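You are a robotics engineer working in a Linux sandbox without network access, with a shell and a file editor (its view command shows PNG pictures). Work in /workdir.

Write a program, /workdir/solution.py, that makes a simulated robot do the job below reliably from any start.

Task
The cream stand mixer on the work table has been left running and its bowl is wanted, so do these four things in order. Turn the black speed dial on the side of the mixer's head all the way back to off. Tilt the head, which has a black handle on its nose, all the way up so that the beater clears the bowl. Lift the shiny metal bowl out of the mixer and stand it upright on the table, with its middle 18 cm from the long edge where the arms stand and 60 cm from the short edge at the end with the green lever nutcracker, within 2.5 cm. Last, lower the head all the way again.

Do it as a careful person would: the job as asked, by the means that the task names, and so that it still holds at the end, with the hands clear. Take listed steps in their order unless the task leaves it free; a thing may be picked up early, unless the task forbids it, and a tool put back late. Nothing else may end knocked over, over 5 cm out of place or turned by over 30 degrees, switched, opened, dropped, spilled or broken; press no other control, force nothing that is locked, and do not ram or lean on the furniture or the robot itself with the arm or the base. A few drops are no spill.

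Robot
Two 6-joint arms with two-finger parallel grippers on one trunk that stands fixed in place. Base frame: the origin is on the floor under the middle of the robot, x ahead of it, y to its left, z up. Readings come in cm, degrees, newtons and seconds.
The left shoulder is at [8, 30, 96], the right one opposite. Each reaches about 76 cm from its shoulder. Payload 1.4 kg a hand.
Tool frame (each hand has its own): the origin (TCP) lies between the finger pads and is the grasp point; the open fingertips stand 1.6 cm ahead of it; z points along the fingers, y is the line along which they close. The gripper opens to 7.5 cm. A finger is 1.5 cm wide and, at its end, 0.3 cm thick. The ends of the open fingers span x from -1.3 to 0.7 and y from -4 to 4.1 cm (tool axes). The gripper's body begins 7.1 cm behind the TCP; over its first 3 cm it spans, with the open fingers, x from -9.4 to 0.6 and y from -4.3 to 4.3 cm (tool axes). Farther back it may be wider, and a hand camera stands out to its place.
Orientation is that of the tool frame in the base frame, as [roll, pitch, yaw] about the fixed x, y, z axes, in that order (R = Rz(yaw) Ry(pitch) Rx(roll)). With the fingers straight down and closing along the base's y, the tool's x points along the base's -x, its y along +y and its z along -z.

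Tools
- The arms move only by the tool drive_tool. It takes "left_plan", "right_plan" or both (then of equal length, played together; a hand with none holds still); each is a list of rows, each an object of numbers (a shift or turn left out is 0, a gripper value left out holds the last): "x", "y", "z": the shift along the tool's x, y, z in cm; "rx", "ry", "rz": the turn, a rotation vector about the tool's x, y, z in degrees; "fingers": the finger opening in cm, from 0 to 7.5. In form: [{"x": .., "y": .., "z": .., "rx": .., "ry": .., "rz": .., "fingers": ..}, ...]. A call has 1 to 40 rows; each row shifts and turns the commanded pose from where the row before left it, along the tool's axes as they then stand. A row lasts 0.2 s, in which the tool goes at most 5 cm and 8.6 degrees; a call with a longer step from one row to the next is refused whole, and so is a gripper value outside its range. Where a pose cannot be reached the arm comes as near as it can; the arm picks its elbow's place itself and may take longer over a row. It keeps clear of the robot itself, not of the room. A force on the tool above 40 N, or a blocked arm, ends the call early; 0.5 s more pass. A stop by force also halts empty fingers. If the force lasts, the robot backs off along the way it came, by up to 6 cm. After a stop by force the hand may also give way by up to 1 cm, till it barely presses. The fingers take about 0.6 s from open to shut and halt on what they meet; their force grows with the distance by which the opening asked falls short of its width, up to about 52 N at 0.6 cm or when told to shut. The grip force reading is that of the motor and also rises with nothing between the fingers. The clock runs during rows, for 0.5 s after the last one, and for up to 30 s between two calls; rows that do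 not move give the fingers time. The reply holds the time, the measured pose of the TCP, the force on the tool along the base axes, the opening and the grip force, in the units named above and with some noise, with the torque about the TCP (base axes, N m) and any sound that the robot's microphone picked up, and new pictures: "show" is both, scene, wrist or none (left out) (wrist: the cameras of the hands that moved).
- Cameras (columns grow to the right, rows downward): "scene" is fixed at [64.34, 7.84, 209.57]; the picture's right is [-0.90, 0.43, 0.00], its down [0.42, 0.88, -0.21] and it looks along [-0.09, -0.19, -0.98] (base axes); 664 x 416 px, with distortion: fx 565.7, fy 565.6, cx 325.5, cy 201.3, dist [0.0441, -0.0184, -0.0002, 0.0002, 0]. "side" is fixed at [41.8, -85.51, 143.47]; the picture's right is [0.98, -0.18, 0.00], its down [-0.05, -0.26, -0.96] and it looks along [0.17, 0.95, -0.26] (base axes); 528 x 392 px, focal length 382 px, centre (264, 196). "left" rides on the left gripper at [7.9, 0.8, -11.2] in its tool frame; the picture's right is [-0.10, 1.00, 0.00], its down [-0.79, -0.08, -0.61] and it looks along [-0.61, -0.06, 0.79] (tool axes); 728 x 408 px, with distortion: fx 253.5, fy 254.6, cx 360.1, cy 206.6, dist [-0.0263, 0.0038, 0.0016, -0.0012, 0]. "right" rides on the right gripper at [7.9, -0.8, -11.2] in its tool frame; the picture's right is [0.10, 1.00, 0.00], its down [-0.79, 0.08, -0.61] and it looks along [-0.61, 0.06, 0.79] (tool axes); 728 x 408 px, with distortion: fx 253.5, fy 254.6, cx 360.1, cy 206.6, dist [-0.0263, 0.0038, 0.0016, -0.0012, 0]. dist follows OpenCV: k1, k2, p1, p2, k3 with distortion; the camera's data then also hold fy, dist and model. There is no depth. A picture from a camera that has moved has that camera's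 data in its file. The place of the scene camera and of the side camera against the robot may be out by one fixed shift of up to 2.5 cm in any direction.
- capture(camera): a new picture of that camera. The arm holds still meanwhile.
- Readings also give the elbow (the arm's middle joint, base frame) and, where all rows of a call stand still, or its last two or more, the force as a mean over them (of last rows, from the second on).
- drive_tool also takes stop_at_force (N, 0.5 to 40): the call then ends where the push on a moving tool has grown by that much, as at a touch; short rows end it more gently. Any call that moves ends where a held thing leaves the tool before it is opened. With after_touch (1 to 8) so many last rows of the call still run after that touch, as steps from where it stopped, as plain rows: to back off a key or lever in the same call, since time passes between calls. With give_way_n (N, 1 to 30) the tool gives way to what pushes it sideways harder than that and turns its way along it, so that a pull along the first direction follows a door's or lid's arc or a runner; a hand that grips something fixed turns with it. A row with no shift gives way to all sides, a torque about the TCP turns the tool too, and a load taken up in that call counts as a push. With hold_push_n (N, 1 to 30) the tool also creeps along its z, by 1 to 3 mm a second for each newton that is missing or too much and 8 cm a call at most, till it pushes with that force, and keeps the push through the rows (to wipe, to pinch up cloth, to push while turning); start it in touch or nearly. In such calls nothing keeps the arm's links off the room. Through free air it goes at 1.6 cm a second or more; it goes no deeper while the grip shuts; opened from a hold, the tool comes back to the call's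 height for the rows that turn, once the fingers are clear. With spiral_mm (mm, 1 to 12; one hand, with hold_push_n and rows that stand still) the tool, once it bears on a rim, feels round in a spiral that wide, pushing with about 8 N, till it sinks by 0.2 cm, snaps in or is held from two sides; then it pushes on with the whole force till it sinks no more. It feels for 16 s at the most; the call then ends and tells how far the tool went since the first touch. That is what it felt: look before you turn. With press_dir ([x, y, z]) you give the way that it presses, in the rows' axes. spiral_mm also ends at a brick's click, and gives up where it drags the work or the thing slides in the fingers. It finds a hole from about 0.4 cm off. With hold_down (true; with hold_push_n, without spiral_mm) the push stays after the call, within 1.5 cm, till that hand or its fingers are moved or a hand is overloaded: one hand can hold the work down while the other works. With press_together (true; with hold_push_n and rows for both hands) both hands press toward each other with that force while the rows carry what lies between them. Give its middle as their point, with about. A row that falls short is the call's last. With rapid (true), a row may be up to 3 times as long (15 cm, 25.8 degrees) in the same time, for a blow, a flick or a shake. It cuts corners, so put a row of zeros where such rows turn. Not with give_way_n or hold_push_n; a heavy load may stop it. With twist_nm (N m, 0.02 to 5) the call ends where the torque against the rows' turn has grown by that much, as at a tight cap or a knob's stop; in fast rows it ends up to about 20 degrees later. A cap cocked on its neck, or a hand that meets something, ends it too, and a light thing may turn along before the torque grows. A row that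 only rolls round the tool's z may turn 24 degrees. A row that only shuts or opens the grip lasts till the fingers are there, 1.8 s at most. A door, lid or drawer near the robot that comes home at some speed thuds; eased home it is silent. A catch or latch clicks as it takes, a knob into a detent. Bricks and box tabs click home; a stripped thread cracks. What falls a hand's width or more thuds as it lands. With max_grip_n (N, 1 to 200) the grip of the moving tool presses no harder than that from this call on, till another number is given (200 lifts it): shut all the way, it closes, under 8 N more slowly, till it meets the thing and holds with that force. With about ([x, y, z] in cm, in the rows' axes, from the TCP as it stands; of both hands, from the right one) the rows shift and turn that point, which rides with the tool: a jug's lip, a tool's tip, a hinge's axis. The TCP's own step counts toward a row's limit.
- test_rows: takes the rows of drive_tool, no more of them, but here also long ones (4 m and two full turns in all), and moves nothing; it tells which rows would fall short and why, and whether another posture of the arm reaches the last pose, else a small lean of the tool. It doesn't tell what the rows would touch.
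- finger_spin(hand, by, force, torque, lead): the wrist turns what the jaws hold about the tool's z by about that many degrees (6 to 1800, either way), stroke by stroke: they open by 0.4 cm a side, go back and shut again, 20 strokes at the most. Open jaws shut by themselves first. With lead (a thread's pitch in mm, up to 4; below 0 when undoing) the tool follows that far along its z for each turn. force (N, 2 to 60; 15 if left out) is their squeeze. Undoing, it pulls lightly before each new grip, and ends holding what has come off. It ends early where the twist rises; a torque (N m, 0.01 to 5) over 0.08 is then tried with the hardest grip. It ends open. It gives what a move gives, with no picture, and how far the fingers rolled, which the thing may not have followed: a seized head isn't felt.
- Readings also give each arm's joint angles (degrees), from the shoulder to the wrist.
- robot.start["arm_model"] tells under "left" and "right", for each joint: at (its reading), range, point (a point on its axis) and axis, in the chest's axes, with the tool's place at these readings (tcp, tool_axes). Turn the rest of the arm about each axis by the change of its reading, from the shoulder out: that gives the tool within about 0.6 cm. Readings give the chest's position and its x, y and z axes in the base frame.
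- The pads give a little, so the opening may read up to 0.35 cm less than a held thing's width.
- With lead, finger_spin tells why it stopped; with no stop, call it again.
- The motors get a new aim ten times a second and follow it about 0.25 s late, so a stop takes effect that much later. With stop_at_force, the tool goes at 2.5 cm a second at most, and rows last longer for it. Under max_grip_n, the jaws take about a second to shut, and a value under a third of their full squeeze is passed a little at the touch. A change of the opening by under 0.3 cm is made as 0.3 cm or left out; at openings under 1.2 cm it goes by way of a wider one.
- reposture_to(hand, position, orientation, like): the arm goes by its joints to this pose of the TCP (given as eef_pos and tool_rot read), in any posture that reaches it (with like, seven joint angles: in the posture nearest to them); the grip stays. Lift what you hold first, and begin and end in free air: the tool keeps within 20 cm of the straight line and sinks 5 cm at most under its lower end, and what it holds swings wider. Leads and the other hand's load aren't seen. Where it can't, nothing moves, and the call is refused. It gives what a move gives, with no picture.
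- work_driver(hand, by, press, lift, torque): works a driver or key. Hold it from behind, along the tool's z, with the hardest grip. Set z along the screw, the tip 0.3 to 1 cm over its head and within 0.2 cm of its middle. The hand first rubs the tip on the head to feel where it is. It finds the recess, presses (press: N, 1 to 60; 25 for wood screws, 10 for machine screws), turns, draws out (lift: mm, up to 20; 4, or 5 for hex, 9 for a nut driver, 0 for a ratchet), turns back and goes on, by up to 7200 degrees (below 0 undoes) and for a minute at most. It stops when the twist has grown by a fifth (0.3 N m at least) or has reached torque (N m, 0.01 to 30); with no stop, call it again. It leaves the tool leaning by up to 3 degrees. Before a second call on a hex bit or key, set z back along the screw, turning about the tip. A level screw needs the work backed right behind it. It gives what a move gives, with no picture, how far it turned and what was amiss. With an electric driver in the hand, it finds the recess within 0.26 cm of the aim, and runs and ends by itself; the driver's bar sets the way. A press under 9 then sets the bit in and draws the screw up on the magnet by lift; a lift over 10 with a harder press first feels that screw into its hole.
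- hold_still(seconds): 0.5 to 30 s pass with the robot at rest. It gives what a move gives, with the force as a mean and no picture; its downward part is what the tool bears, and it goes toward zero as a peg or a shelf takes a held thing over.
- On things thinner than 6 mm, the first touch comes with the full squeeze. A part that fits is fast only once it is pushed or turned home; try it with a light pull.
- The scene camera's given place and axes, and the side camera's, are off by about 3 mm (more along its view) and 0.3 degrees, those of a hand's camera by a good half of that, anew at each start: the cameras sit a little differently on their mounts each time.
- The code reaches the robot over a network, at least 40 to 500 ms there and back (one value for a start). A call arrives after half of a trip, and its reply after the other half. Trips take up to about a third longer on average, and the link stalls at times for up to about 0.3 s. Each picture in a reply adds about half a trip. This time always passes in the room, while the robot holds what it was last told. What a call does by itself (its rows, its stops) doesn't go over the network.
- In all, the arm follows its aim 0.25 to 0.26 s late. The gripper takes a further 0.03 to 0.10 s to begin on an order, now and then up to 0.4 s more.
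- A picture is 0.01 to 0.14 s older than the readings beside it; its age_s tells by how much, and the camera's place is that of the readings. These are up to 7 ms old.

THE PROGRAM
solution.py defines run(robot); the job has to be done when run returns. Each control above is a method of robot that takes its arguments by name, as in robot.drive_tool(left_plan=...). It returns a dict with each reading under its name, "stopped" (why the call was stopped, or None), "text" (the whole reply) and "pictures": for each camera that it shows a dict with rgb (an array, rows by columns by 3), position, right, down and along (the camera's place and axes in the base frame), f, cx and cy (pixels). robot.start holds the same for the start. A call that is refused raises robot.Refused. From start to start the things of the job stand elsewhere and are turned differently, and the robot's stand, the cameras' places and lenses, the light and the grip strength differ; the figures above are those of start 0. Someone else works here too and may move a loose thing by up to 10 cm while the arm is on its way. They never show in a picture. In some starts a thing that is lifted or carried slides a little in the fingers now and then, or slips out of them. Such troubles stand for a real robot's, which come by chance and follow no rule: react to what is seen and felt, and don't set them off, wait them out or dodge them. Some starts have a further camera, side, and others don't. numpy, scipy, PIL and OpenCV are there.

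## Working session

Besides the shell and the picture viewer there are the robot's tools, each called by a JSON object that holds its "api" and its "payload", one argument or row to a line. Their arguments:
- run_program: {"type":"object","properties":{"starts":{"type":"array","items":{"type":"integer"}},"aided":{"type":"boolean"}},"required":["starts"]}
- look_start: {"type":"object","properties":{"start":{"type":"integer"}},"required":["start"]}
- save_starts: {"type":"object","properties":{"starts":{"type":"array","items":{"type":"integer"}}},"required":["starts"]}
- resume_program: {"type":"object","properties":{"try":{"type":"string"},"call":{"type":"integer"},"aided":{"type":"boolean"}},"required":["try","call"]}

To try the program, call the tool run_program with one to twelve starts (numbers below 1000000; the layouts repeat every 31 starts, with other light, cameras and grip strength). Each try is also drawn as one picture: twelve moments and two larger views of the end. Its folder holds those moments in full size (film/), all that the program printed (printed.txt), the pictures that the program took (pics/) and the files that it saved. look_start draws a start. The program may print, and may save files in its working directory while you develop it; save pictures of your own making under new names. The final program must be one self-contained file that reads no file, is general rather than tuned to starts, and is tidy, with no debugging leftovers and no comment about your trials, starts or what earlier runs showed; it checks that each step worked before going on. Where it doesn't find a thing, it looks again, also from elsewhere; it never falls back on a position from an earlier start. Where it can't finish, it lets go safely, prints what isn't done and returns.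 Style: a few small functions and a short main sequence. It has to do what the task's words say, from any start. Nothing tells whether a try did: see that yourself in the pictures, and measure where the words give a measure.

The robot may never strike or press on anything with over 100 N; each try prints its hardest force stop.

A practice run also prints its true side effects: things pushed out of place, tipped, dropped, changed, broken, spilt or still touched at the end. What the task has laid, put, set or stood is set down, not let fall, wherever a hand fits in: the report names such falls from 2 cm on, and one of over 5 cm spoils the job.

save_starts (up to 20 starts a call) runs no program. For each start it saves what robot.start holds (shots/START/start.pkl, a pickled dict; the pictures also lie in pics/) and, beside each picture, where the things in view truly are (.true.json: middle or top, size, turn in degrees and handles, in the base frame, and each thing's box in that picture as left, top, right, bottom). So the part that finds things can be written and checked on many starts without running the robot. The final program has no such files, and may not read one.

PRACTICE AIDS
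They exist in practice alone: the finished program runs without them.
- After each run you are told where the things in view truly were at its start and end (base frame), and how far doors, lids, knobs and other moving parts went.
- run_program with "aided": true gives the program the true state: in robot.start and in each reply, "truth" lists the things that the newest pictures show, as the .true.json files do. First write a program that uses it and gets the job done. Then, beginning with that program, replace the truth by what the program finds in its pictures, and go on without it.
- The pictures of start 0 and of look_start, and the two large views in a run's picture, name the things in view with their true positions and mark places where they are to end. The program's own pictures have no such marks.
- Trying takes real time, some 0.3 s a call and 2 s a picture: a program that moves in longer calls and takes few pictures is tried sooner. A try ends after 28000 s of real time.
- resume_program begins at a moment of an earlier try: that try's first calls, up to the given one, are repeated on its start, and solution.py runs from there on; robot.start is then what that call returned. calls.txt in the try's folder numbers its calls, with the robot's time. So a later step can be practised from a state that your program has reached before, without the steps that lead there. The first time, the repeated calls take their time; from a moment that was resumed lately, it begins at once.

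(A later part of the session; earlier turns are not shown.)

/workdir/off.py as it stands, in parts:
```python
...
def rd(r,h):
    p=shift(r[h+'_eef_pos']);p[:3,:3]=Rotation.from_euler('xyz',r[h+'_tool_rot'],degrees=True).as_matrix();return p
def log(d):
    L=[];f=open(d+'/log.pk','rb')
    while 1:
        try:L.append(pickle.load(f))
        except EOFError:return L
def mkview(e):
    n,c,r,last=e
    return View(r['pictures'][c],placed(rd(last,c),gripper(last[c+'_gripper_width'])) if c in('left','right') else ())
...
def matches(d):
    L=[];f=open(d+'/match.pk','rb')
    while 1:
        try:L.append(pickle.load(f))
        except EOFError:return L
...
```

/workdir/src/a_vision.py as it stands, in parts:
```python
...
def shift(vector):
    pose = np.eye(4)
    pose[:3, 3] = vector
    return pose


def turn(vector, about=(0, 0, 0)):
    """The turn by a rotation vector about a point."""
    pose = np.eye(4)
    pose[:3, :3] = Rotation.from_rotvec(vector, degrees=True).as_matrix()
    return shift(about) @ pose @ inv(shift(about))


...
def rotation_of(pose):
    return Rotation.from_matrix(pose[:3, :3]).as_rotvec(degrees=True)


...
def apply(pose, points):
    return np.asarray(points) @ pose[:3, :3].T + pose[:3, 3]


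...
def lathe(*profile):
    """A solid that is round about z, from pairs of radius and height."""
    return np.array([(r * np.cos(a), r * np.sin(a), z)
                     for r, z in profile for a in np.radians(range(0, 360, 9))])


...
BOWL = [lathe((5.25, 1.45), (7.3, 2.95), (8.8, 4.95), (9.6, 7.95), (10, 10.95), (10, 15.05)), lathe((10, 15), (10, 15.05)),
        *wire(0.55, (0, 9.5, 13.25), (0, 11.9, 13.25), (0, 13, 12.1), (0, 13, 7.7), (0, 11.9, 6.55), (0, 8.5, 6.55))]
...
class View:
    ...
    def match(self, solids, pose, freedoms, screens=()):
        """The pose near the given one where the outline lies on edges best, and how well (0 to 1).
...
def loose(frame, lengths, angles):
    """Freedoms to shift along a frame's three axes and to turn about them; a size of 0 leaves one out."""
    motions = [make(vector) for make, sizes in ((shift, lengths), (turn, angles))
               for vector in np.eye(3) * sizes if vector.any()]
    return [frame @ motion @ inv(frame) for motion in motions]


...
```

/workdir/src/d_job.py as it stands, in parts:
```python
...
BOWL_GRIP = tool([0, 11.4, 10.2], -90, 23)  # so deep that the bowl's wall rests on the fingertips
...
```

```bash
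cd /workdir && cat > t21.py <<'E'
from off import *
from multiprocessing import Pool
FOOT=[lathe((5.25,0),(5.25,1.45))]
def f(a):
    d,e,m=a;v=mkview(e);o=[]
    if len(m[1])==22:
        B=shift(m[1][15].mean(0)*(1,1,0))@turn(np.degrees(np.arctan2(*(m[1][15][0]-m[1][15].mean(0))[1::-1]))*Z);doubt=norm(m[3][0][0][:3,3])
        g=m[2]@B;G=rd(e[3],'right')
        for sh,fr in ((BOWL,loose(v.pose,doubt,2*doubt)),(BOWL+FOOT,loose(v.pose,doubt,2*doubt)),(BOWL+FOOT,loose(v.pose,doubt/2,doubt)),(BOWL+FOOT,loose(g,doubt,(doubt,doubt,4*doubt)))):
            p,fit=v.match(sh,g,fr);o.append(f"{apply(inv(p),G[:3,3]).round(1)} {fit:.2f}")
    else:
        hand=rd(e[3],'right')
        for sh,fr in ((BOWL+FOOT,loose(hand,(0.5,0.15,0.3),(2,10,2))),(BOWL+FOOT,loose(hand,.3,(1.5,5,1.5)))):
            p,fit=v.match(sh,m[2],fr);o.append(f"{rotation_of(inv(hand)@p@BOWL_GRIP)[1]:.1f} {fit:.2f}")
    return d[9:]+' '+str(m[0])+' '+' | '.join(o)
J=[]
for d in sorted(glob.glob('runs/015_*')):
    L={e[0]:e for e in log(d)}
    for m in matches(d):
        e=L[m[0]]
        if e[1]=='right' and (len(m[1])==22 and m[1][15][:,2].min()<2 or len(m[1])==7 and d.endswith(('t19','t6'))): J.append((d,e,m))
print('\n'.join(Pool(2).map(f,J)).replace('  ',' '))
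E
time OMP_NUM_THREADS=1 python3 t21.py
```

```text
start11 87 [ 0. 22.1 14.3] 0.15 | [ 0.1 22. 14.5] 0.15 | [ 0. 22. 14.6] 0.15 | [ 0.1 22.1 14.5] 0.15
start11 89 [ 0.2 16.2 12. ] 0.21 | [ 0.2 16.2 12.1] 0.20 | [ 0.1 16.3 12. ] 0.19 | [ 0.2 16.2 12.1] 0.21
start11 91 [ 0.3 13.1 11. ] 0.21 | [ 0.3 13.1 11. ] 0.18 | [ 0.3 13. 11. ] 0.18 | [ 1.2 12.8 11.1] 0.16
start11 110 [-13.  43.3 36.1] 0.28 | [-13.2 44.3 37.7] 0.28 | [-13.3 39.7 36.9] 0.04 | [-20.5 40.9 36.9] 0.18
start11 112 [-20.5 31.7 46.7] 0.33 | [-19.9 31.7 46.9] 0.34 | [-20.3 31.5 46.7] 0.32 | [-23.  29.5 46.7] 0.34
start11 114 [-21.8 25.3 48.3] 0.00 | [-21.8 25.3 48.3] 0.00 | [-21.8 25.3 48.3] 0.00 | [-21.8 25.3 48.3] 0.00
start11 116 [-22.4 22.4 48.9] 0.00 | [-22.4 22.4 48.9] 0.00 | [-22.4 22.4 48.9] 0.00 | [-22.4 22.4 48.9] 0.00
start11 140 [-0.2 21.9 15.3] 0.16 | [-0.5 22.8 15. ] 0.16 | [-0.5 22.7 15. ] 0.16 | [ 0.6 22.9 14.9] 0.16
start11 142 [ 0.2 16. 12.3] 0.20 | [ 0.2 16.5 12.1] 0.20 | [ 0.2 16.1 12.2] 0.18 | [ 0.2 16.5 12.1] 0.20
start11 144 [ 0.2 13.5 11. ] 0.20 | [ 0.2 13.6 11. ] 0.20 | [ 0.2 13.6 11. ] 0.21 | [ 0.2 13.6 11. ] 0.21
start12 88 [-24.2 51.  39. ] 0.29 | [-24.3 50.9 39.1] 0.25 | [-24.2 51.  39.1] 0.25 | [-24.4 50.9 39.2] 0.25
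start12 90 [-30.2 42.3 47. ] 0.32 | [-30.5 42.3 47.1] 0.31 | [-30.  43.  47.2] 0.31 | [-29.2 44.  47.1] 0.32
start12 92 [-32.3 37.4 48.1] 0.57 | [-32.3 37.3 48.2] 0.56 | [-32.1 37.2 48.1] 0.56 | [-32.5 37.8 47.8] 0.56
start12 94 [-32.3 34.2 48.9] 0.00 | [-32.3 34.2 48.9] 0.00 | [-32.3 34.2 48.9] 0.00 | [-32.3 34.2 48.9] 0.00
start14 84 [-15.2 41.1 38.5] 0.31 | [-15.2 41.1 38.5] 0.31 | [-15.2 41.1 38.4] 0.31 | [-15.3 41.1 38.5] 0.31
start14 86 [-19.  31.9 47.1] 0.30 | [-19.5 32.3 47.1] 0.28 | [-20.  33.1 47.4] 0.27 | [-22.7 28.4 47.7] 0.30
start14 88 [-22.3 27.3 48.4] 0.00 | [-22.3 27.3 48.4] 0.00 | [-22.3 27.3 48.4] 0.00 | [-22.3 27.3 48.4] 0.00
start14 90 [-22.9 24.4 49. ] 0.00 | [-22.9 24.4 49. ] 0.00 | [-22.9 24.4 49. ] 0.00 | [-22.9 24.4 49. ] 0.00
start15 86 [-0.1 21.8 14.3] 0.21 | [-0.4 22.6 14.1] 0.20 | [-0.4 22.5 14.1] 0.19 | [-0.4 22.7 13.9] 0.20
start15 88 [-0.2 16.3 11.7] 0.18 | [-0.2 16.4 11.9] 0.17 | [-0.2 16.5 11.8] 0.17 | [ 0.2 16.7 11.6] 0.18
start15 90 [ 0.5 13.5 11. ] 0.20 | [ 0.5 13.6 11.1] 0.18 | [ 0.3 13.5 11. ] 0.16 | [ 0.5 13.8 11. ] 0.17
start15 107 [-15.2 41.1 39.1] 0.33 | [-15.3 41.  39.1] 0.34 | [-15.5 40.8 39. ] 0.33 | [-15.1 41.1 39.1] 0.33
start15 109 [-20.8 34.  48.7] 0.24 | [-21.5 34.1 48.9] 0.23 | [-21.5 33.1 48.2] 0.19 | [-34.3 22.8 48.6] 0.27
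start15 111 [-23.8 26.6 48.2] 0.00 | [-23.8 26.6 48.2] 0.00 | [-23.8 26.6 48.2] 0.00 | [-23.8 26.6 48.2] 0.00
start15 113 [-24.2 23.8 48.9] 0.00 | [-24.2 23.8 48.9] 0.00 | [-24.2 23.8 48.9] 0.00 | [-24.2 23.8 48.9] 0.00
start16 85 [-12.3 38.9 39.1] 0.31 | [-12.3 38.9 39. ] 0.30 | [-12.3 38.7 38.8] 0.31 | [-12.2 38.9 39. ] 0.31
start16 87 [-18.6 30.5 47.2] 0.00 | [-18.6 30.5 47.2] 0.00 | [-18.6 30.5 47.2] 0.00 | [-18.6 30.5 47.2] 0.00
start16 89 [-19.9 24.6 48.4] 0.00 | [-19.9 24.6 48.4] 0.00 | [-19.9 24.6 48.4] 0.00 | [-19.9 24.6 48.4] 0.00
start16 91 [-20.6 21.7 49. ] 0.00 | [-20.6 21.7 49. ] 0.00 | [-20.6 21.7 49. ] 0.00 | [-20.6 21.7 49. ] 0.00
start17 85 [ 1.1 21.5 14.9] 0.18 | [ 1. 22.2 14.7] 0.18 | [ 0.4 22. 15. ] 0.17 | [ 1.1 22. 14.9] 0.17
start17 87 [-0.7 15.8 11.9] 0.17 | [-0.8 15.9 12. ] 0.16 | [-0.7 15.7 11.9] 0.14 | [-0.8 15.8 11.9] 0.15
start17 89 [-1.2 12.8 10.7] 0.16 | [-1.2 13.2 10.5] 0.15 | [-0.8 12.8 10.7] 0.13 | [-1.2 13.2 10.5] 0.15
start17 108 [-19.5 46.5 40.4] 0.27 | [-19.4 46.5 40.3] 0.25 | [-19.  46.5 39.8] 0.24 | [-19.6 46.3 40.2] 0.25
start17 110 [-25.9 39.1 47. ] 0.34 | [-25.6 39.3 47. ] 0.33 | [-25.3 38.8 47.2] 0.34 | [-29.2 36.6 46.9] 0.33
start17 112 [-27.1 32.8 48.3] 0.00 | [-27.1 32.8 48.3] 0.00 | [-27.1 32.8 48.3] 0.00 | [-27.1 32.8 48.3] 0.00
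start17 114 [-27.6 29.9 48.9] 0.00 | [-27.6 29.9 48.9] 0.00 | [-27.6 29.9 48.9] 0.00 | [-27.6 29.9 48.9] 0.00
start19 72 -1.2 0.22 | -1.3 0.22
start19 74 0.1 0.15 | -2.9 0.18
start19 76 -3.3 0.16 | -3.3 0.16
start19 78 -1.2 0.14 | -1.8 0.13
start19 89 [-0.1 22. 14.1] 0.23 | [-0.1 22.1 14. ] 0.19 | [-0.1 22. 13.9] 0.19 | [-0.1 22. 13.8] 0.18
start19 91 [-0.1 16.1 12. ] 0.18 | [-0.1 16.1 12. ] 0.16 | [-0.1 16. 12.1] 0.16 | [-0.1 16.1 12. ] 0.16
start19 93 [-0.5 13.6 10.8] 0.19 | [-0.5 13.4 11. ] 0.15 | [-0.5 13.4 11.1] 0.15 | [-0.5 13.3 11.2] 0.15
start19 100 -3.0 0.13 | -3.4 0.11
start19 102 -6.1 0.16 | -6.4 0.16
start19 112 [-22.7 48.9 39.4] 0.26 | [-22.5 48.9 39.3] 0.26 | [-23.2 48.7 39.5] 0.25 | [-22.1 49.1 39.4] 0.26
start19 114 [-31.  42.1 45.7] 0.29 | [-30.9 41.7 45.5] 0.29 | [-31.3 40.9 45.8] 0.29 | [-27.7 45.4 45.9] 0.31
start19 116 [-32.7 34.3 47.9] 0.54 | [-32.6 34.2 47.7] 0.52 | [-32.4 34.2 48. ] 0.51 | [-31.7 36.1 47.1] 0.54
start19 118 [-32.7 31.2 49. ] 0.00 | [-32.7 31.2 49. ] 0.00 | [-32.7 31.2 49. ] 0.00 | [-32.7 31.2 49. ] 0.00
start20 84 [-14.  39.5 38.2] 0.32 | [-13.9 39.6 38.3] 0.32 | [-13.8 39.6 38.2] 0.32 | [-14.1 39.5 38.2] 0.32
start20 86 [-19.1 33.6 46.9] 0.27 | [-19.2 33.9 47. ] 0.27 | [-18.4 33.2 46.9] 0.27 | [-29.7 28.4 47.8] 0.45
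start20 88 [-21.2 26.  48.3] 0.00 | [-21.2 26.  48.3] 0.00 | [-21.2 26.  48.3] 0.00 | [-21.2 26.  48.3] 0.00
start20 90 [-21.8 23.1 48.9] 0.00 | [-21.8 23.1 48.9] 0.00 | [-21.8 23.1 48.9] 0.00 | [-21.8 23.1 48.9] 0.00
start4 85 [-20.6 52.5 39.1] 0.25 | [-19.6 49.  37.6] 0.19 | [-19.7 48.7 37.6] 0.19 | [-10.6 50.  36.2] 0.16
start4 87 [-28.1 38.9 47.2] 0.36 | [-28.2 39.1 47.4] 0.36 | [-27.4 38.4 47.3] 0.35 | [-30.9 36.1 46.7] 0.34
start4 89 [-28.1 31.8 48.2] 0.00 | [-28.1 31.8 48.2] 0.00 | [-28.1 31.8 48.2] 0.00 | [-28.1 31.8 48.2] 0.00
start4 91 [-28.7 28.9 48.8] 0.00 | [-28.7 28.9 48.8] 0.00 | [-28.7 28.9 48.8] 0.00 | [-28.7 28.9 48.8] 0.00
start4 113 [-0.6 22. 14.2] 0.16 | [-0.7 21.9 14.2] 0.17 | [-0.6 21.8 14.4] 0.16 | [-0.6 21.9 14.3] 0.16
start4 115 [ 0.3 15.2 12.4] 0.15 | [ 0.3 15.2 12.5] 0.15 | [ 0.3 15.3 12.4] 0.14 | [ 0.3 15.3 12.4] 0.14
start4 117 [ 2. 12.4 11. ] 0.15 | [ 1.4 13.8 10.5] 0.09 | [ 0.5 13.2 10.7] 0.03 | [ 2.1 14. 10.2] 0.10
start4 118 [ 2. 12.5 10.8] 0.16 | [ 2. 12.5 10.8] 0.15 | [ 2. 13.5 10.5] 0.12 | [ 2. 12.4 11. ] 0.14
start4 141 [-2.2 22.9 14.8] 0.19 | [-2.2 22.9 14.9] 0.17 | [-2.2 22.9 14.8] 0.17 | [-2.2 22.9 14.8] 0.17
start4 143 [-0.3 16.3 12.2] 0.21 | [-0.3 16.4 12.3] 0.20 | [-0.3 16.5 12.2] 0.19 | [-0.3 16.5 12.2] 0.18
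start4 145 [ 0.3 13.3 11. ] 0.17 | [ 0.3 13.3 11.1] 0.17 | [ 0.3 13.3 11. ] 0.17 | [ 0.3 13.4 11. ] 0.17
start6 72 -0.5 0.20 | -0.2 0.19
start6 74 2.2 0.11 | 1.0 0.10
start6 76 1.9 0.17 | 1.8 0.18
start6 78 1.1 0.14 | 1.0 0.13
start6 88 [-19.7 46.5 39.3] 0.27 | [-19.7 46.4 39.1] 0.26 | [-19.9 46.3 39. ] 0.25 | [-19.6 46.5 39.2] 0.25
start6 90 [-25.2 36.7 46.3] 0.32 | [-25.2 36.4 46. ] 0.31 | [-26.2 37.8 47. ] 0.34 | [-22.2 39.6 47.3] 0.32
start6 92 [-27.3 31.9 48.2] 0.00 | [-27.3 31.9 48.2] 0.00 | [-27.3 31.9 48.2] 0.00 | [-27.3 31.9 48.2] 0.00
start6 94 [-27.9 29.  48.8] 0.00 | [-27.9 29.  48.8] 0.00 | [-27.9 29.  48.8] 0.00 | [-27.9 29.  48.8] 0.00
start7 84 [ 1. 21.3 14.7] 0.17 | [ 0.8 22.2 14.4] 0.17 | [ 0.8 22.2 14.4] 0.17 | [-0.2 22.2 14.4] 0.16
start7 86 [ 0.3 15.9 12.3] 0.18 | [ 0.3 16.4 12.1] 0.17 | [ 0.2 16.4 12.1] 0.17 | [-1.4 15.9 12.2] 0.16
start7 88 [ 0.1 13.2 11. ] 0.15 | [ 0.1 13.2 11. ] 0.15 | [ 0.1 13.2 11. ] 0.14 | [ 0.1 13.2 11. ] 0.14
start7 105 [-9.3 39.3 38.8] 0.34 | [-9.3 39.5 38.9] 0.34 | [-9.5 39.1 38.6] 0.34 | [-9.3 39.5 39. ] 0.34
start7 107 [-17.4 31.7 46.9] 0.31 | [-17.4 31.7 46.6] 0.30 | [-16.2 31.5 46.9] 0.30 | [-20.6 29.1 47.2] 0.09
start7 109 [-18.7 25.7 48.5] 0.00 | [-18.7 25.7 48.5] 0.00 | [-18.7 25.7 48.5] 0.00 | [-18.7 25.7 48.5] 0.00
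start7 111 [-19.5 22.8 48.8] 0.00 | [-19.5 22.8 48.8] 0.00 | [-19.5 22.8 48.8] 0.00 | [-19.5 22.8 48.8] 0.00
start9 87 [-13.4 39.4 38.2] 0.32 | [-13.4 39.4 38.2] 0.31 | [-13.3 39.3 38.1] 0.32 | [-13.3 39.4 38.2] 0.32
start9 89 [-19.9 31.8 47.5] 0.00 | [-19.9 31.8 47.5] 0.00 | [-19.9 31.8 47.5] 0.00 | [-19.9 31.8 47.5] 0.00
start9 91 [-21.2 25.6 48.3] 0.00 | [-21.2 25.6 48.3] 0.00 | [-21.2 25.6 48.3] 0.00 | [-21.2 25.6 48.3] 0.00
start9 93 [-21.8 22.8 48.9] 0.00 | [-21.8 22.8 48.9] 0.00 | [-21.8 22.8 48.9] 0.00 | [-21.8 22.8 48.9] 0.00
real	3m38.894s
user	5m42.763s
sys	0m25.992s
```

```bash
cd /workdir && ls && cat mk.sh && wc -l src/*.py && cat src/a_vision.py src/b_arm.py
```

```text
body.py
cal.pkl
cal.py
kin.py
lib0.py
mk.sh
mont.py
off.py
pics
pr.sh
runs
shots
sm.py
solution.py
src
start0
summ.py
t1.py
t10.py
t11.py
t12.py
t13.py
t14.py
t15.py
t16.py
t17.py
t18.py
t19.py
t2.py
t20.py
t21.py
t3.py
t4.py
t5.py
t6.py
t7.py
t8.py
t9.py
tmp
view.py
#!/bin/bash
cat src/[a-z]_*.py "$@" > solution.py; python3 -c "import solution"
  234 src/a_vision.py
  104 src/b_arm.py
   52 src/c_find.py
  250 src/d_job.py
   75 src/dbg.py
  715 total
"""Switch a stand mixer off, tilt its head up, stand its bowl on the table and lower the head.

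The arms' readings are some degrees off and their joints are soft, so each grip is aimed
by matching the mixer's outline in the hand's own camera. Lengths are in cm, angles in
degrees, and poses are 4 x 4 matrices.
"""
from itertools import cycle

import cv2
import numpy as np
from numpy.linalg import inv, norm
from scipy.linalg import expm, logm
from scipy.spatial import ConvexHull
from scipy.spatial.transform import Rotation

X, Y, Z = np.eye(3)
RANDOM = np.random.default_rng(0)

# The mixer's frame: origin on the table under the bowl, x to the nose, y to the dial's side.
HINGE = np.array([-20.4, 0, 23.2])
DIAL = np.array([-15.5, 0, 28.8])
TILT_UP = 50
TABLE_HEIGHT = 80
FROM_LONG_EDGE, FROM_SHORT_EDGE = 18, 60


class Failure(Exception):
    """A step could not be done."""


def require(condition, trouble):
    if not condition:
        raise Failure(trouble)


# ---------------------------------------------------------------- poses

def shift(vector):
    pose = np.eye(4)
    pose[:3, 3] = vector
    return pose


def turn(vector, about=(0, 0, 0)):
    """The turn by a rotation vector about a point."""
    pose = np.eye(4)
    pose[:3, :3] = Rotation.from_rotvec(vector, degrees=True).as_matrix()
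    return shift(about) @ pose @ inv(shift(about))


def tool(position, yaw, dip, roll=0):
    """A hand that points along yaw, dip below the level; at roll 0 its camera is underneath."""
    return shift(position) @ turn(yaw * Z) @ turn((90 + dip) * Y) @ turn(roll * Z)


def rotation_of(pose):
    return Rotation.from_matrix(pose[:3, :3]).as_rotvec(degrees=True)


def yaw_of(pose):
    return np.degrees(np.arctan2(pose[1, 0], pose[0, 0]))


def apply(pose, points):
    return np.asarray(points) @ pose[:3, :3].T + pose[:3, 3]


def placed(pose, solids):
    return [apply(pose, solid) for solid in solids]


def grid(xs, ys, z):
    return np.stack(np.meshgrid(xs, ys, z, indexing="ij"), -1)[:, :, 0]


# ---------------------------------------------------------------- shapes: lists of convex solids

def slab(x0, x1, half_width, radius, z):
    """A level rectangle with rounded corners."""
    corner = [(radius * (1 - np.cos(a)), radius * (1 - np.sin(a))) for a in np.radians([0, 30, 60, 90])]
    return np.array([(x, side * (half_width - dy), z)
                     for dx, dy in corner for x in (x0 + dx, x1 - dx) for side in (1, -1)])


def box(xs, ys, zs):
    return np.array([(x, y, z) for x in xs for y in ys for z in zs], float)


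def lathe(*profile):
    """A solid that is round about z, from pairs of radius and height."""
    return np.array([(r * np.cos(a), r * np.sin(a), z)
                     for r, z in profile for a in np.radians(range(0, 360, 9))])


def wire(radius, *points):
    ball = np.array([radius * v / norm(v) for v in box(*[(-1, 0, 1)] * 3) if v.any()])
    return [np.vstack([a + ball, b + ball]) for a, b in zip(points, points[1:])]


def tilted(tilt):
    return turn(-tilt * Y, HINGE)


def dialled(angle):
    """The dial's frame: z points out of the head, y lies along the fin."""
    return shift(DIAL) @ turn(-90 * X) @ turn(-angle * Z)


STAND = [np.vstack([slab(-22.9, -12.4, 5.6, 1.8, 3.45), slab(-22.25, -12.8, 5.45, 1.8, 22.4)]),
         np.vstack([box((-24.4, 10.4), (-9.8, 9.8), (0.9, 2.05)), box((-21.7, 7.7), (-12.5, 12.5), (0.9, 2.05)),
                    box((-23.4, 9.4), (-8.8, 8.8), [3.45]), box((-20.7, 6.7), (-11.5, 11.5), [3.45])])]
SHELL = np.vstack([slab(23.4, 30.9, 4.95, 0.7, 6.9), slab(22.95, 31.55, 5.9, 1.05, 6.15),
                   slab(22.9, 34.85, 6.25, 1, 1.95), slab(22.85, 34.95, 6.25, 1.15, -19.8),
                   slab(25.7, 34.75, 6, 0.95, -22.9), slab(27.1, 34.5, 4.7, 0.3, -24)])[:, ::-1]
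VENTS = [box((x - 0.31, x + 0.31), (-4, 4), (34.85, 34.9)) for x in np.linspace(-19.92, -12.87, 6)]
HEAD = [SHELL, *VENTS, lathe((4.27, 20.6), (4.27, 24)),
        *wire(0.52, (6, 3.4, 28.8), (9.6, 3.35, 28.8), (9.6, -3.35, 28.8), (6, -3.4, 28.8)),
        *placed(dialled(0), [lathe((3.43, 6.15), (3.43, 6.25)), lathe((1.48, 6.2), (1.48, 7.6))])]
BOWL = [lathe((5.25, 1.45), (7.3, 2.95), (8.8, 4.95), (9.6, 7.95), (10, 10.95), (10, 15.05)), lathe((10, 15), (10, 15.05)),
        *wire(0.55, (0, 9.5, 13.25), (0, 11.9, 13.25), (0, 13, 12.1), (0, 13, 7.7), (0, 11.9, 6.55), (0, 8.5, 6.55))]
BOWL_MIDDLE = 0.85 * Y  # halfway between its middle with and without its handle
SEAT = shift(4.05 * Z)


def mixer_shape(tilt):
    return STAND + placed(tilted(tilt), HEAD)


def gripper(opening):
    finger = np.vstack([box((1, -1.5), (-0.25, 0.6), [1.9]), box((0.4, -6), (-0.4, 3.5), [-6.4]), [(0.7, 2, -3)]])
    finger = finger + opening / 2 * Y
    return [finger, finger * (1, -1, 1), box((0.6, -9.4), (-5, 5), (-6.2, -12))]


# ---------------------------------------------------------------- seeing

class View:
    """A picture without distortion, with its edges sorted by direction."""
    DIRECTIONS = 12

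    def __init__(self, picture, screens=()):
        self.screens = list(screens)
        self.pose = shift(picture["position"])
        self.pose[:3, :3] = Rotation.from_matrix(np.c_[picture["right"], picture["down"], picture["along"]]).as_matrix()
        self.lens = np.array([[picture["f"], 0, picture["cx"]],
                              [0, picture.get("fy", picture["f"]), picture["cy"]], [0, 0, 1]])
        self.size = picture["rgb"].shape[1::-1]
        maps = cv2.initUndistortRectifyMap(self.lens, np.array(picture.get("dist", [0] * 5), float), None,
                                           self.lens, self.size, cv2.CV_32F)
        self.image = cv2.remap(np.sqrt(picture["rgb"].astype(np.float32) + 4), *maps, cv2.INTER_CUBIC,
                               borderMode=cv2.BORDER_REPLICATE)
        smooth = cv2.GaussianBlur(self.image, (0, 0), 0.9)
        across, down = cv2.Sobel(smooth, -1, 1, 0) / 8, cv2.Sobel(smooth, -1, 0, 1) / 8
        power = (across ** 2 + down ** 2).sum(2) + 1e-6
        peak = cv2.dilate(power, np.ones((5, 5)))
        ridge = power / peak * np.sqrt(peak) / (np.sqrt(peak) + 0.25) * peak / (peak + 0.01)
        self.edges = [np.float32(ridge * (((across * np.cos(a) + down * np.sin(a)) ** 2).sum(2) / power) ** 6)
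                      for a in np.arange(self.DIRECTIONS) * np.pi / self.DIRECTIONS]

    def pixels(self, points):
        local = apply(inv(self.pose), points) @ self.lens.T
        return np.float32(local[..., :2] / np.maximum(local[..., 2:], 0.1))

    def colours(self, points):
        """The picture's colours at a grid of points."""
        return cv2.remap(self.image, self.pixels(points), None, cv2.INTER_LINEAR, borderMode=cv2.BORDER_REPLICATE)

    def outline(self, solids, screens=()):
        """Points along the solids' visible outlines, and the direction of the edge at each."""
        eye, ends = self.pose[:3, 3], []
        for solid in solids:
            faces = np.sort(ConvexHull(np.vstack([solid, eye])).simplices)
            ends.extend(solid[faces[faces[:, 2] == len(solid), :2]])
        a, b = np.swapaxes(ends, 0, 1)
        lengths = norm(np.cross(a - eye, b - eye), axis=1) / norm(a - eye, axis=1) / norm(b - eye, axis=1)
        run = np.r_[0, np.cumsum(lengths) * self.lens[0, 0]]
        part, index = np.modf(np.interp(np.arange(0.5, run[-1], max(1, run[-1] / 700)), run, range(len(run))))
        a, b = a[index.astype(int)], b[index.astype(int)]
        points = a + part[:, None] * (b - a)
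        pixels = self.pixels(points)
        seen = ((pixels > 3) & (pixels < np.array(self.size) - 4)).all(1)
        for solid in [*solids, *screens, *self.screens]:
            planes = ConvexHull(solid - eye).equations
            slope = (points - eye) @ planes[:, :3].T + 1e-9
            cuts = -(planes[:, 3] + 0.03) / slope
            leaves = np.minimum(np.where(slope > 0, cuts, 1).min(1), 1 - 0.5 / norm(points - eye, axis=1))
            seen &= np.where(slope < 0, cuts, 0).max(1) > leaves
        along = self.pixels(points + 0.1 * (b - a)) - pixels
        direction = np.round(np.arctan2(along[:, 0], -along[:, 1]) / np.pi * self.DIRECTIONS) % self.DIRECTIONS
        return points[seen], direction[seen].astype(int)

    def match(self, solids, pose, freedoms, screens=()):
        """The pose near the given one where the outline lies on edges best, and how well (0 to 1).

        Each freedom is a motion of the size by which the given pose may be wrong.
        """
        twists = np.array([logm(motion).real for motion in freedoms])
        best, spread = np.zeros((1, len(twists))), np.eye(len(twists))
        for blur, counts in ((5, (5000, 1500, 1500)), (2.5, (800,) * 4), (1.2, (400,) * 6), (0.5, (200,) * 8)):
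            motion = expm(np.tensordot(best[0], twists, 1))
            points, direction = self.outline(placed(motion @ pose, solids), screens)
            if len(points) < 15:
                return pose, 0
            slopes = np.array([(self.pixels(points + 0.01 * apply(twist, points)) - self.pixels(points)) / 0.01
                               for twist in twists]).reshape(len(twists), -1)
            local = inv(np.eye(len(twists)) * 4 + slopes @ slopes.T / len(points) / (0.6 * blur) ** 2)
            points = apply(inv(motion), points)
            maps = [cv2.GaussianBlur(edge, (0, 0), blur) - cv2.blur(edge, (31, 31)) for edge in self.edges]
            for count in counts:
                tries = best[RANDOM.integers(len(best), size=count)]
                tries = np.vstack([best, tries + RANDOM.multivariate_normal(0 * best[0], spread, count)])
                motions = expm(np.tensordot(tries, twists, 1))
                pixels = self.pixels(points @ motions[:, :3, :3].swapaxes(1, 2) + motions[:, None, :3, 3])
                fit = sum(cv2.remap(maps[d], np.ascontiguousarray(pixels[:, direction == d]), None, cv2.INTER_LINEAR).sum(1)
                          for d in set(direction)) * np.hypot(1, blur) / len(points)
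                order = np.argsort(0.002 * (tries ** 2).sum(1) - fit)[:count // 25]
                best, spread = tries[order], local
        return expm(np.tensordot(best.mean(0), twists, 1)) @ pose, fit[order[0]]


def loose(frame, lengths, angles):
    """Freedoms to shift along a frame's three axes and to turn about them; a size of 0 leaves one out."""
    motions = [make(vector) for make, sizes in ((shift, lengths), (turn, angles))
               for vector in np.eye(3) * sizes if vector.any()]
    return [frame @ motion @ inv(frame) for motion in motions]


def sliding(frame, length, angle):
    """The freedoms of a thing that stands on a level top."""
    return loose(frame, length * (X + Y), angle * Z)


def best_of(finds):
    return max(finds, key=lambda find: find[1])


# ---------------------------------------------------------------- moving

class Arm:
    """One arm: its commanded pose and its latest readings."""
    STICTION = np.array([0.12, 0.55, 0, 0.38, 0.2, 0.2, 0.1])  # degrees by which each joint stops short
    SOFTNESS = 33 / np.array([80, 80, 80, 80, 13, 13, 13])  # degrees that each gives way, per N cm / degree
    LEAST_ELBOW = 23

    def __init__(self, robot, hand):
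        self.robot, self.hand, self.reply = robot, hand, robot.start
        self.model = robot.start["arm_model"][hand]
        self.command = self.pose

    def reading(self, name):
        return np.array(self.reply[f"{self.hand}_{name}"])

    @property
    def pose(self):
        pose = shift(self.reading("eef_pos"))
        pose[:3, :3] = Rotation.from_euler("xyz", self.reading("tool_rot"), degrees=True).as_matrix()
        return pose

    @property
    def opening(self):
        return self.reading("gripper_width")

    def kinematics(self, joints):
        """The tool's pose at these joint angles, and how it shifts and turns for a degree of each."""
        chain, axes = shift(self.robot.start["chest position"]), []
        for angle, point, axis in zip(joints - self.model["at"], self.model["point"], np.array(self.model["axis"])):
            axes.append((apply(chain, point), chain[:3, :3] @ axis))
            chain = chain @ turn(angle * axis, point)
        end = shift(self.model["tcp"])
        end[:3, :3] = Rotation.from_matrix(np.transpose(self.model["tool_axes"])).as_matrix()
        pose = chain @ end
        return pose, np.array([[*np.radians(np.cross(axis, pose[:3, 3] - point)), *axis] for point, axis in axes]).T

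    def joints_for(self, goal):
        """The joint angles that come nearest to a pose; its place counts more than its orientation."""
        joints, weights = self.reading("joint angles"), np.repeat([1, 0.15], 3)
        low, high = np.transpose(self.model["range"])
        margin = np.minimum(1.5, high - low)
        low[3] = self.LEAST_ELBOW - margin[3]
        for _ in range(60):
            pose, slopes = self.kinematics(joints)
            miss = weights * np.r_[goal[:3, 3] - pose[:3, 3], rotation_of(goal @ inv(pose))]
            slopes = weights[:, None] * slopes
            slopes *= np.where(miss @ slopes > 0, joints < high - margin, joints > low + margin)
            step = np.linalg.solve(slopes.T @ slopes + 1e-4 * (1 + 20 * norm(miss)) * np.eye(len(joints)), miss @ slopes)
            joints = np.clip(joints + step / max(1, abs(step).max() / 15), low + margin, high - margin)
            if abs(step).max() < 0.02:
                break
        return joints

    def drive(self, rows, **options):
        self.reply = self.robot.drive_tool(**{f"{self.hand}_plan": rows}, **options)

    def move(self, *poses, pace=1.0, **options):
        """Lead the commanded pose through the poses in straight lines, as near as the arm reaches."""
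        rows = []
        for pose in poses:
            goal = self.kinematics(self.joints_for(pose))[0]
            way, swing = goal[:3, 3] - self.command[:3, 3], rotation_of(inv(self.command) @ goal)
            count = int(max(norm(way) / 3.5, norm(swing) / 8) / pace) + 1
            for _ in range(count):
                step = way @ self.command[:3, :3] / count
                rows.append(dict(zip(("x", "y", "z", "rx", "ry", "rz"), np.r_[step, swing / count].tolist())))
                self.command = self.command @ shift(step) @ turn(swing / count)
        for first in range(0, len(rows), 40):
            self.drive(rows[first:first + 40], **options)
            if self.reply["stopped"]:
                self.command = self.pose
                raise Failure(f"the {self.hand} arm was stopped: {self.reply['stopped']}")

    def sag(self, joints, force, lever=(0, 0, 0)):
        """How far the joints' commands must lead for the hand to exert a force at a point of the tool frame."""
        pose, slopes = self.kinematics(joints)
        return self.SOFTNESS * (np.r_[force, np.radians(np.cross(pose[:3, :3] @ lever, force))] @ slopes)

    def push(self, pose, force):
        """Go to a pose, or press toward it, with a force to spare."""
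        joints = self.joints_for(pose)
        self.move(self.kinematics(joints + self.sag(joints, force))[0], pace=0.5)

    def settle(self, goal, tolerance, weight=0, lever=(0, 0, 0)):
        """Lead each joint past its goal by as much as its friction and a carried weight hold it back."""
        wanted = self.joints_for(goal)
        sag, stiction = self.sag(wanted, weight * Z, lever), self.STICTION * (1 + weight / 4)
        for attempt in range(4):
            joints = self.joints_for(self.pose)
            lead, way = self.joints_for(self.command) - joints - sag, np.sign(wanted - joints)
            past = way * np.maximum(stiction, way * lead if attempt else 0)
            self.move(self.kinematics(wanted + sag + np.where(abs(wanted - joints) > 0.12, past, lead))[0], pace=0.35)
            if norm((self.pose - goal)[:3, 3]) < tolerance:
                return

    def grip(self, opening, force=200):
        self.drive([{"fingers": opening}, {}], max_grip_n=force)

    def view(self):
        picture = self.robot.capture(camera=self.hand)["pictures"][self.hand]
        return View(picture, placed(self.pose, gripper(self.opening)))
```

```bash
cd /workdir && cat src/c_find.py src/d_job.py
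```

```text
# ---------------------------------------------------------------- finding

def find_mixer(view):
    """The mixer's pose, from the pale top of its head with the dark vents, and how well it fits."""
    x, y, _ = np.moveaxis(grid(np.arange(-26, 9, 0.35), np.arange(-8.4, 8.5, 0.35), 0), -1, 0)
    pattern = (abs(x + 9) < 14.5) & (abs(y) < 6)
    for vent in VENTS:
        pattern &= (abs(x - vent[:, 0].mean()) > 0.35) | (abs(y) > 4)
    finds, field = [], grid(*[np.arange(-65, 65, 0.35)] * 2, 0)
    for yaw in range(0, 360, 5):
        frame = shift([70, 0, TABLE_HEIGHT]) @ turn(yaw * Z)
        blue = view.colours(apply(frame, field + VENTS[0][0, 2] * Z))[..., 2]
        _, likeness, _, (column, row) = cv2.minMaxLoc(cv2.matchTemplate(blue, np.float32(pattern), cv2.TM_CCOEFF_NORMED))
        finds.append((frame @ shift(field[row, column] - (x[0, 0], y[0, 0], 0)), likeness))
    guess = best_of(finds)[0]
    return view.match(mixer_shape(0) + placed(SEAT, BOWL), guess, loose(guess, 1.5, 3 * Z))


def find_edge(view, frame, distances, half_span):
    """The first long edge on the table as one goes along the frame's x, as a frame whose x crosses it."""
    frames = [frame @ turn(angle * Z) for angle in np.arange(-12, 12, 0.25)]
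    field = grid(distances, np.arange(-half_span, half_span), 0)
    brightness = np.array([view.colours(apply(turned, field)).sum(2) for turned in frames])
    steps = abs(np.median(brightness[:, 4:] - brightness[:, :-4], axis=2))
    strong = np.flatnonzero(steps.max(0) > 3)
    require(len(strong), "an edge of the table is not in sight")
    steps = steps[:, :strong[0] + 8]
    angle, index = np.unravel_index(steps.argmax(), steps.shape)
    return frames[angle] @ shift(distances[index + 2] * X)


def find_goal(view, mixer):
    """The place for the bowl, in the mixer's frame."""
    table = mixer @ turn(-yaw_of(mixer) * Z)
    long_edge = find_edge(view, table @ shift(35 * Y) @ turn(180 * Z), np.arange(8, 45, 0.2), 18)
    short_edge = find_edge(view, long_edge @ shift(-FROM_LONG_EDGE * X) @ turn(-90 * Z), np.arange(0, 100, 0.2), 12)
    end = view.colours(apply(short_edge, grid(np.arange(-30.0, 0), np.arange(-65.0, 15), 0)))
    require((end[..., 1] > end[..., 0] + 0.7).sum() >= 30, "the green nutcracker is not in sight at this end of the table")
    normals = np.array([long_edge[:3, 0], short_edge[:3, 0], mixer[:3, 2]])
    points = np.array([long_edge[:3, 3], short_edge[:3, 3], mixer[:3, 3]])
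    return apply(inv(mixer), np.linalg.solve(normals, (normals * points).sum(1) - (FROM_LONG_EDGE, FROM_SHORT_EDGE, 0)))


def read_dial(view, mixer):
    """The dial's angle from off, by the white pointer on its black fin."""
    x, y, _ = np.moveaxis(grid(np.arange(-7, 8) / 20, np.arange(-27, 28) / 20, 0), -1, 0)
    pattern = cv2.GaussianBlur(np.float32((abs(x) < 0.13) & (abs(y + 0.8) < 0.42)), (0, 0), 1.2)
    field = grid(np.arange(-14, 15) / 20, np.arange(-34, 35) / 20, 8.85)
    return best_of((angle, cv2.matchTemplate(view.colours(apply(mixer @ dialled(angle), field)).sum(2), pattern,
                                             cv2.TM_CCOEFF_NORMED).max()) for angle in range(-15, 136))


# ---------------------------------------------------------------- the job

DIAL_GRIP = tool(DIAL + 8.1 * Y, -90, 0, -30) @ shift(0.3 * X)
HEAD_GRIP = tool([8.9, 2.4, 28.8], -90, -15, -90)
BOWL_GRIP = tool([0, 11.4, 10.2], -90, 23)  # so deep that the bowl's wall rests on the fingertips
LOOKOUTS = [tool([31, 44, 112], -7, 61), tool([28, 36, 110], -14, 60), tool([33, 50, 110], -20, 60)]
OPEN = 5.5
GOOD_FIT = 0.13
NEAR = 1.1
BOWL_WEIGHT = 6.6
ATTEMPTS = 5


class Job:
    """The right arm works while the left one holds its camera still on the mixer and the table.

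    No two cameras agree on where things are, so the mixer's pose is kept as the scene camera
    sees it and as the left hand's does, and all else is kept in the mixer's frame.
    """

    def __init__(self, robot):
        self.robot, self.arm, self.watcher = robot, Arm(robot, "right"), Arm(robot, "left")
        self.lookouts = cycle(LOOKOUTS)
        self.mixer = self.watched = self.goal = None
        self.offset = self.skew = np.zeros(3)  # by how much the working hand's readings are off
        self.tilt, self.bowl, self.close = 0, SEAT, False

    def aim(self, pose):
        """The reading at which the working hand truly has this pose."""
        pose = self.mixer @ pose
        return shift(self.offset) @ turn(self.skew, pose[:3, 3]) @ pose

    @property
    def hand(self):
        """The working hand's true pose."""
        pose = self.arm.pose
        return inv(self.mixer) @ shift(-self.offset) @ turn(-self.skew, pose[:3, 3]) @ pose

    def go(self, *poses, pace=1.0):
        self.arm.move(*map(self.aim, poses), pace=pace)

    def overview(self):
        return View(self.robot.capture(camera="scene")["pictures"]["scene"])

    def follow_mixer(self):
        """Allow for the mixer having been moved on the table."""
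        view, screens = self.overview(), placed(self.mixer @ self.bowl, BOWL)
        mixer, fit = best_of(view.match(mixer_shape(self.tilt), self.mixer, sliding(self.mixer, doubt, 2 * doubt), screens)
                             for doubt in (1, 6))
        if fit > GOOD_FIT:
            motion = inv(self.mixer) @ mixer
            self.mixer, self.watched, self.goal = mixer, self.watched @ motion, apply(inv(motion), self.goal)
            if self.bowl[2, 3] < 1:
                self.bowl = inv(motion) @ self.bowl

    def sight(self, doubt):
        """Learn from the working hand's camera by how much its readings are off."""
        reading, shape = self.arm.pose, mixer_shape(self.tilt) + placed(self.bowl, BOWL)
        for widening in (1, 2, 3):
            view = self.arm.view()
            seen, fit = view.match(shape, reading @ inv(self.hand), loose(view.pose, widening * doubt, 2 * widening * doubt))
            if fit > GOOD_FIT:
                hand = self.mixer @ inv(seen) @ reading
                self.offset, self.skew = (reading - hand)[:3, 3], rotation_of(reading @ inv(hand))
                return view
        raise Failure("the mixer is not where it was expected")

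    def watch_tilt(self, guess):
        hinge = self.watched @ shift(HINGE)
        head, fit = self.watcher.view().match(HEAD, self.watched @ tilted(guess), loose(hinge, 0.2, 20 * Y))
        self.tilt = np.clip(-rotation_of(inv(self.watched) @ head)[1], 0, TILT_UP)
        return self.tilt

    def watch_bowl(self):
        """Find the bowl standing upright, in the mixer or on the table, and tell how far it is from its place."""
        screens = placed(self.watched, mixer_shape(self.tilt))
        guesses = [self.watched @ shift((height - self.bowl[2, 3]) * Z) @ self.bowl for height in (0, SEAT[2, 3])]
        for doubt in (1, 4, 10):
            view = self.watcher.view()
            bowl, fit = best_of(view.match(BOWL, guess, sliding(guess, doubt, 6 + 3 * doubt), screens) for guess in guesses)
            if fit > GOOD_FIT:
                if norm((bowl - self.watched @ self.bowl)[:3, 3]) > NEAR:
                    self.bowl = inv(self.watched) @ bowl
                return self.goal - apply(self.bowl, BOWL_MIDDLE)
        raise Failure("the bowl is not seen standing upright")

    def take_hold(self, grip, force, width):
        """Close in on a grip, looking again at each stop, and shut the fingers on it."""
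        self.go(grip @ shift(-11 * Z))
        self.sight(1.2)
        self.close = True
        for distance in (5, 2):
            self.arm.settle(self.aim(grip @ shift(-distance * Z)), 0.7)
            self.sight(0.5)
        self.arm.settle(self.aim(grip), 0.25)
        self.arm.grip(0, force)
        require(abs(self.arm.opening - width) < 0.45, "the fingers missed their hold")

    def let_go(self):
        """Relax, open and draw the hand back."""
        if self.close:
            self.arm.move(self.arm.pose, pace=0.5)
            self.arm.grip(OPEN)
            self.arm.move(self.arm.command @ shift(-10 * Z), pace=0.7)
            self.close = False


def survey(job):
    """Find the mixer, and the bowl's place from the table's edges."""
    job.watcher.grip(0)
    job.watcher.move(next(job.lookouts))
    job.arm.grip(OPEN)
    job.arm.move(tool([36, -38, 97], 0, 60))
    view = job.watcher.view()
    job.mixer, fit = find_mixer(job.overview())
    require(fit > GOOD_FIT, "the mixer is not in sight")
    job.watched, fit = best_of(view.match(mixer_shape(0) + placed(SEAT, BOWL), job.mixer, loose(view.pose, 1.5, 3))
                               for _ in range(3))
    require(fit > GOOD_FIT, "the left hand's camera does not see the mixer")
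    job.goal = find_goal(view, job.watched)


def dial_angle(job):
    """Read the dial, from another side if the first one does not show its pointer."""
    for distance, roll in ((16, -60), (14, -30), (18, -90)):
        job.go(tool(DIAL + distance * Y, -90, 0, roll))
        view = job.sight(1.2)
        angle, likeness = read_dial(view, job.arm.pose @ inv(job.hand))
        if likeness > 0.62:
            return angle
    raise Failure("the dial's pointer cannot be made out")


def switch_off(job):
    """Turn the dial past off in a light grip, so that the fingers slide on it at its stop."""
    job.follow_mixer()
    job.go(DIAL_GRIP @ shift(-13 * Z))
    job.sight(1.5)
    angle = dial_angle(job)
    if angle > 6:
        job.take_hold(DIAL_GRIP, 20, 3.1)
        job.go(*[turn(part * Y, DIAL) @ DIAL_GRIP for part in np.linspace(0, min(angle + 14, 80), 4)[1:]], pace=0.6)
        job.let_go()
        require(dial_angle(job) <= 6, "the dial is not at off")


def swing_head(job, goal, step=6):
    """Lead the held head round its hinge step by step, pushing harder where it sticks, until it is at its stop."""
    tilt, way, force = job.tilt, np.sign(goal - job.tilt), 4
    for _ in range(30):
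        before = job.hand[:3, 3]
        aim = tilted(tilt + way * step) @ HEAD_GRIP
        aim[:3, 3] = apply(tilted(way * step), before)
        onward = job.mixer[:3, :3] @ np.cross(aim[:3, 3] - HINGE, way * Y)
        job.arm.push(job.aim(aim), force * onward / norm(onward))
        require(job.arm.opening > 0.5, "the head's handle slipped from the fingers")
        a, b = ((place - HINGE) * (1, 0, 1) for place in (before, job.hand[:3, 3]))
        advance = np.degrees(np.arctan2(np.cross(b, a) @ Y * way, a @ b))
        tilt += way * advance
        if advance < step / 3 and way * (goal - tilt) < 2 * step and abs(goal - job.watch_tilt(tilt)) < 1:
            return
        force += 0.55 * (step - advance)
        require(force < 32, "the head does not give way")
    raise Failure("the head does not come to its stop")


def tilt_head(job, goal):
    job.follow_mixer()
    if abs(job.watch_tilt(job.tilt) - goal) > 0.7:
        job.go(tool([3, 21, 29 + job.tilt / 5], -100, 0, job.tilt - 90))
        job.sight(1.2)
        job.take_hold(tilted(job.tilt) @ HEAD_GRIP, 30, 1.5)
        swing_head(job, goal)
        job.let_go()
        require(abs(job.watch_tilt(goal) - goal) < 1.5, "the head is not at its stop")
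    job.tilt = goal


def carry(job, place):
    """Bring the held bowl to a place; the hand is tipped up by as much as it droops."""
    job.bowl = shift(place - job.bowl[:3, 3]) @ job.bowl
    job.arm.settle(job.aim(job.bowl @ BOWL_GRIP @ turn(-4 * Y)), 1.2, BOWL_WEIGHT, apply(inv(BOWL_GRIP), 7 * Z))
    require(job.arm.opening > 0.4, "the bowl slipped from the fingers")
    return droop(job)


def droop(job):
    """The angle by which the bowl has turned down in the fingers."""
    hand = job.arm.pose
    bowl, fit = job.arm.view().match(BOWL, hand @ inv(BOWL_GRIP), loose(hand, (0.5, 0.15, 0.3), (2, 10, 2)))
    return rotation_of(inv(hand) @ bowl @ BOWL_GRIP)[1]


def set_down(job, height):
    """Let the bowl sink until the arm no longer bears it."""
    job.bowl = shift((height - job.bowl[2, 3]) * Z) @ job.bowl
    job.go(shift(-0.5 * Z) @ job.bowl @ BOWL_GRIP, pace=0.3)


def move_bowl(job):
    job.follow_mixer()
    miss = job.watch_bowl()
    if norm(miss) < NEAR:
        return
    job.go(tool([0, 24, 32], -90, 5, -30), job.bowl @ BOWL_GRIP @ shift(-14 * Z))
    job.take_hold(job.bowl @ BOWL_GRIP, 200, 0.85)
    start = job.bowl[:3, 3]
    place = start + miss
    if carry(job, start + 2 * Z) > 8:
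        set_down(job, start[2])
        raise Failure("the bowl turns in the fingers")
    if start[2] > 1:
        way = place / norm(place)
        carry(job, 11 * way + 2 * (X + Y) + 6 * Z)
        carry(job, min(23, norm(place)) * way + 5 * Z)
    carry(job, place + 1.8 * Z)
    set_down(job, 0)
    job.let_go()
    job.go(shift(5 * (X + Y) + 6 * Z) @ job.hand)
    require(norm(job.watch_bowl()) < NEAR, "the bowl is not at its place")


def attempt(job, step):
    """Try a step until it has worked, letting go after each mishap."""
    for _ in range(ATTEMPTS):
        try:
            job.let_go()
            step(job)
            return True
        except (Failure, job.robot.Refused) as trouble:
            print("Trouble:", trouble)
    return False


def run(robot):
    job = Job(robot)
    steps = [("find the mixer and the bowl's place", survey),
             ("turn the dial to off", switch_off),
             ("tilt the head up", lambda job: tilt_head(job, TILT_UP)),
             ("stand the bowl on the table", move_bowl),
             ("lower the head", lambda job: tilt_head(job, 0)),
             ("check that the bowl is still in its place", move_bowl),
             ("take the hand away", lambda job: job.go(tool([6, 26, 32], -100, 0, -90)))]
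    while steps and attempt(job, steps[0][1]):
        print("Done:", steps.pop(0)[0])
    if steps:
        attempt(job, Job.let_go)
        print("Not done:", "; ".join(name for name, _ in steps))
```

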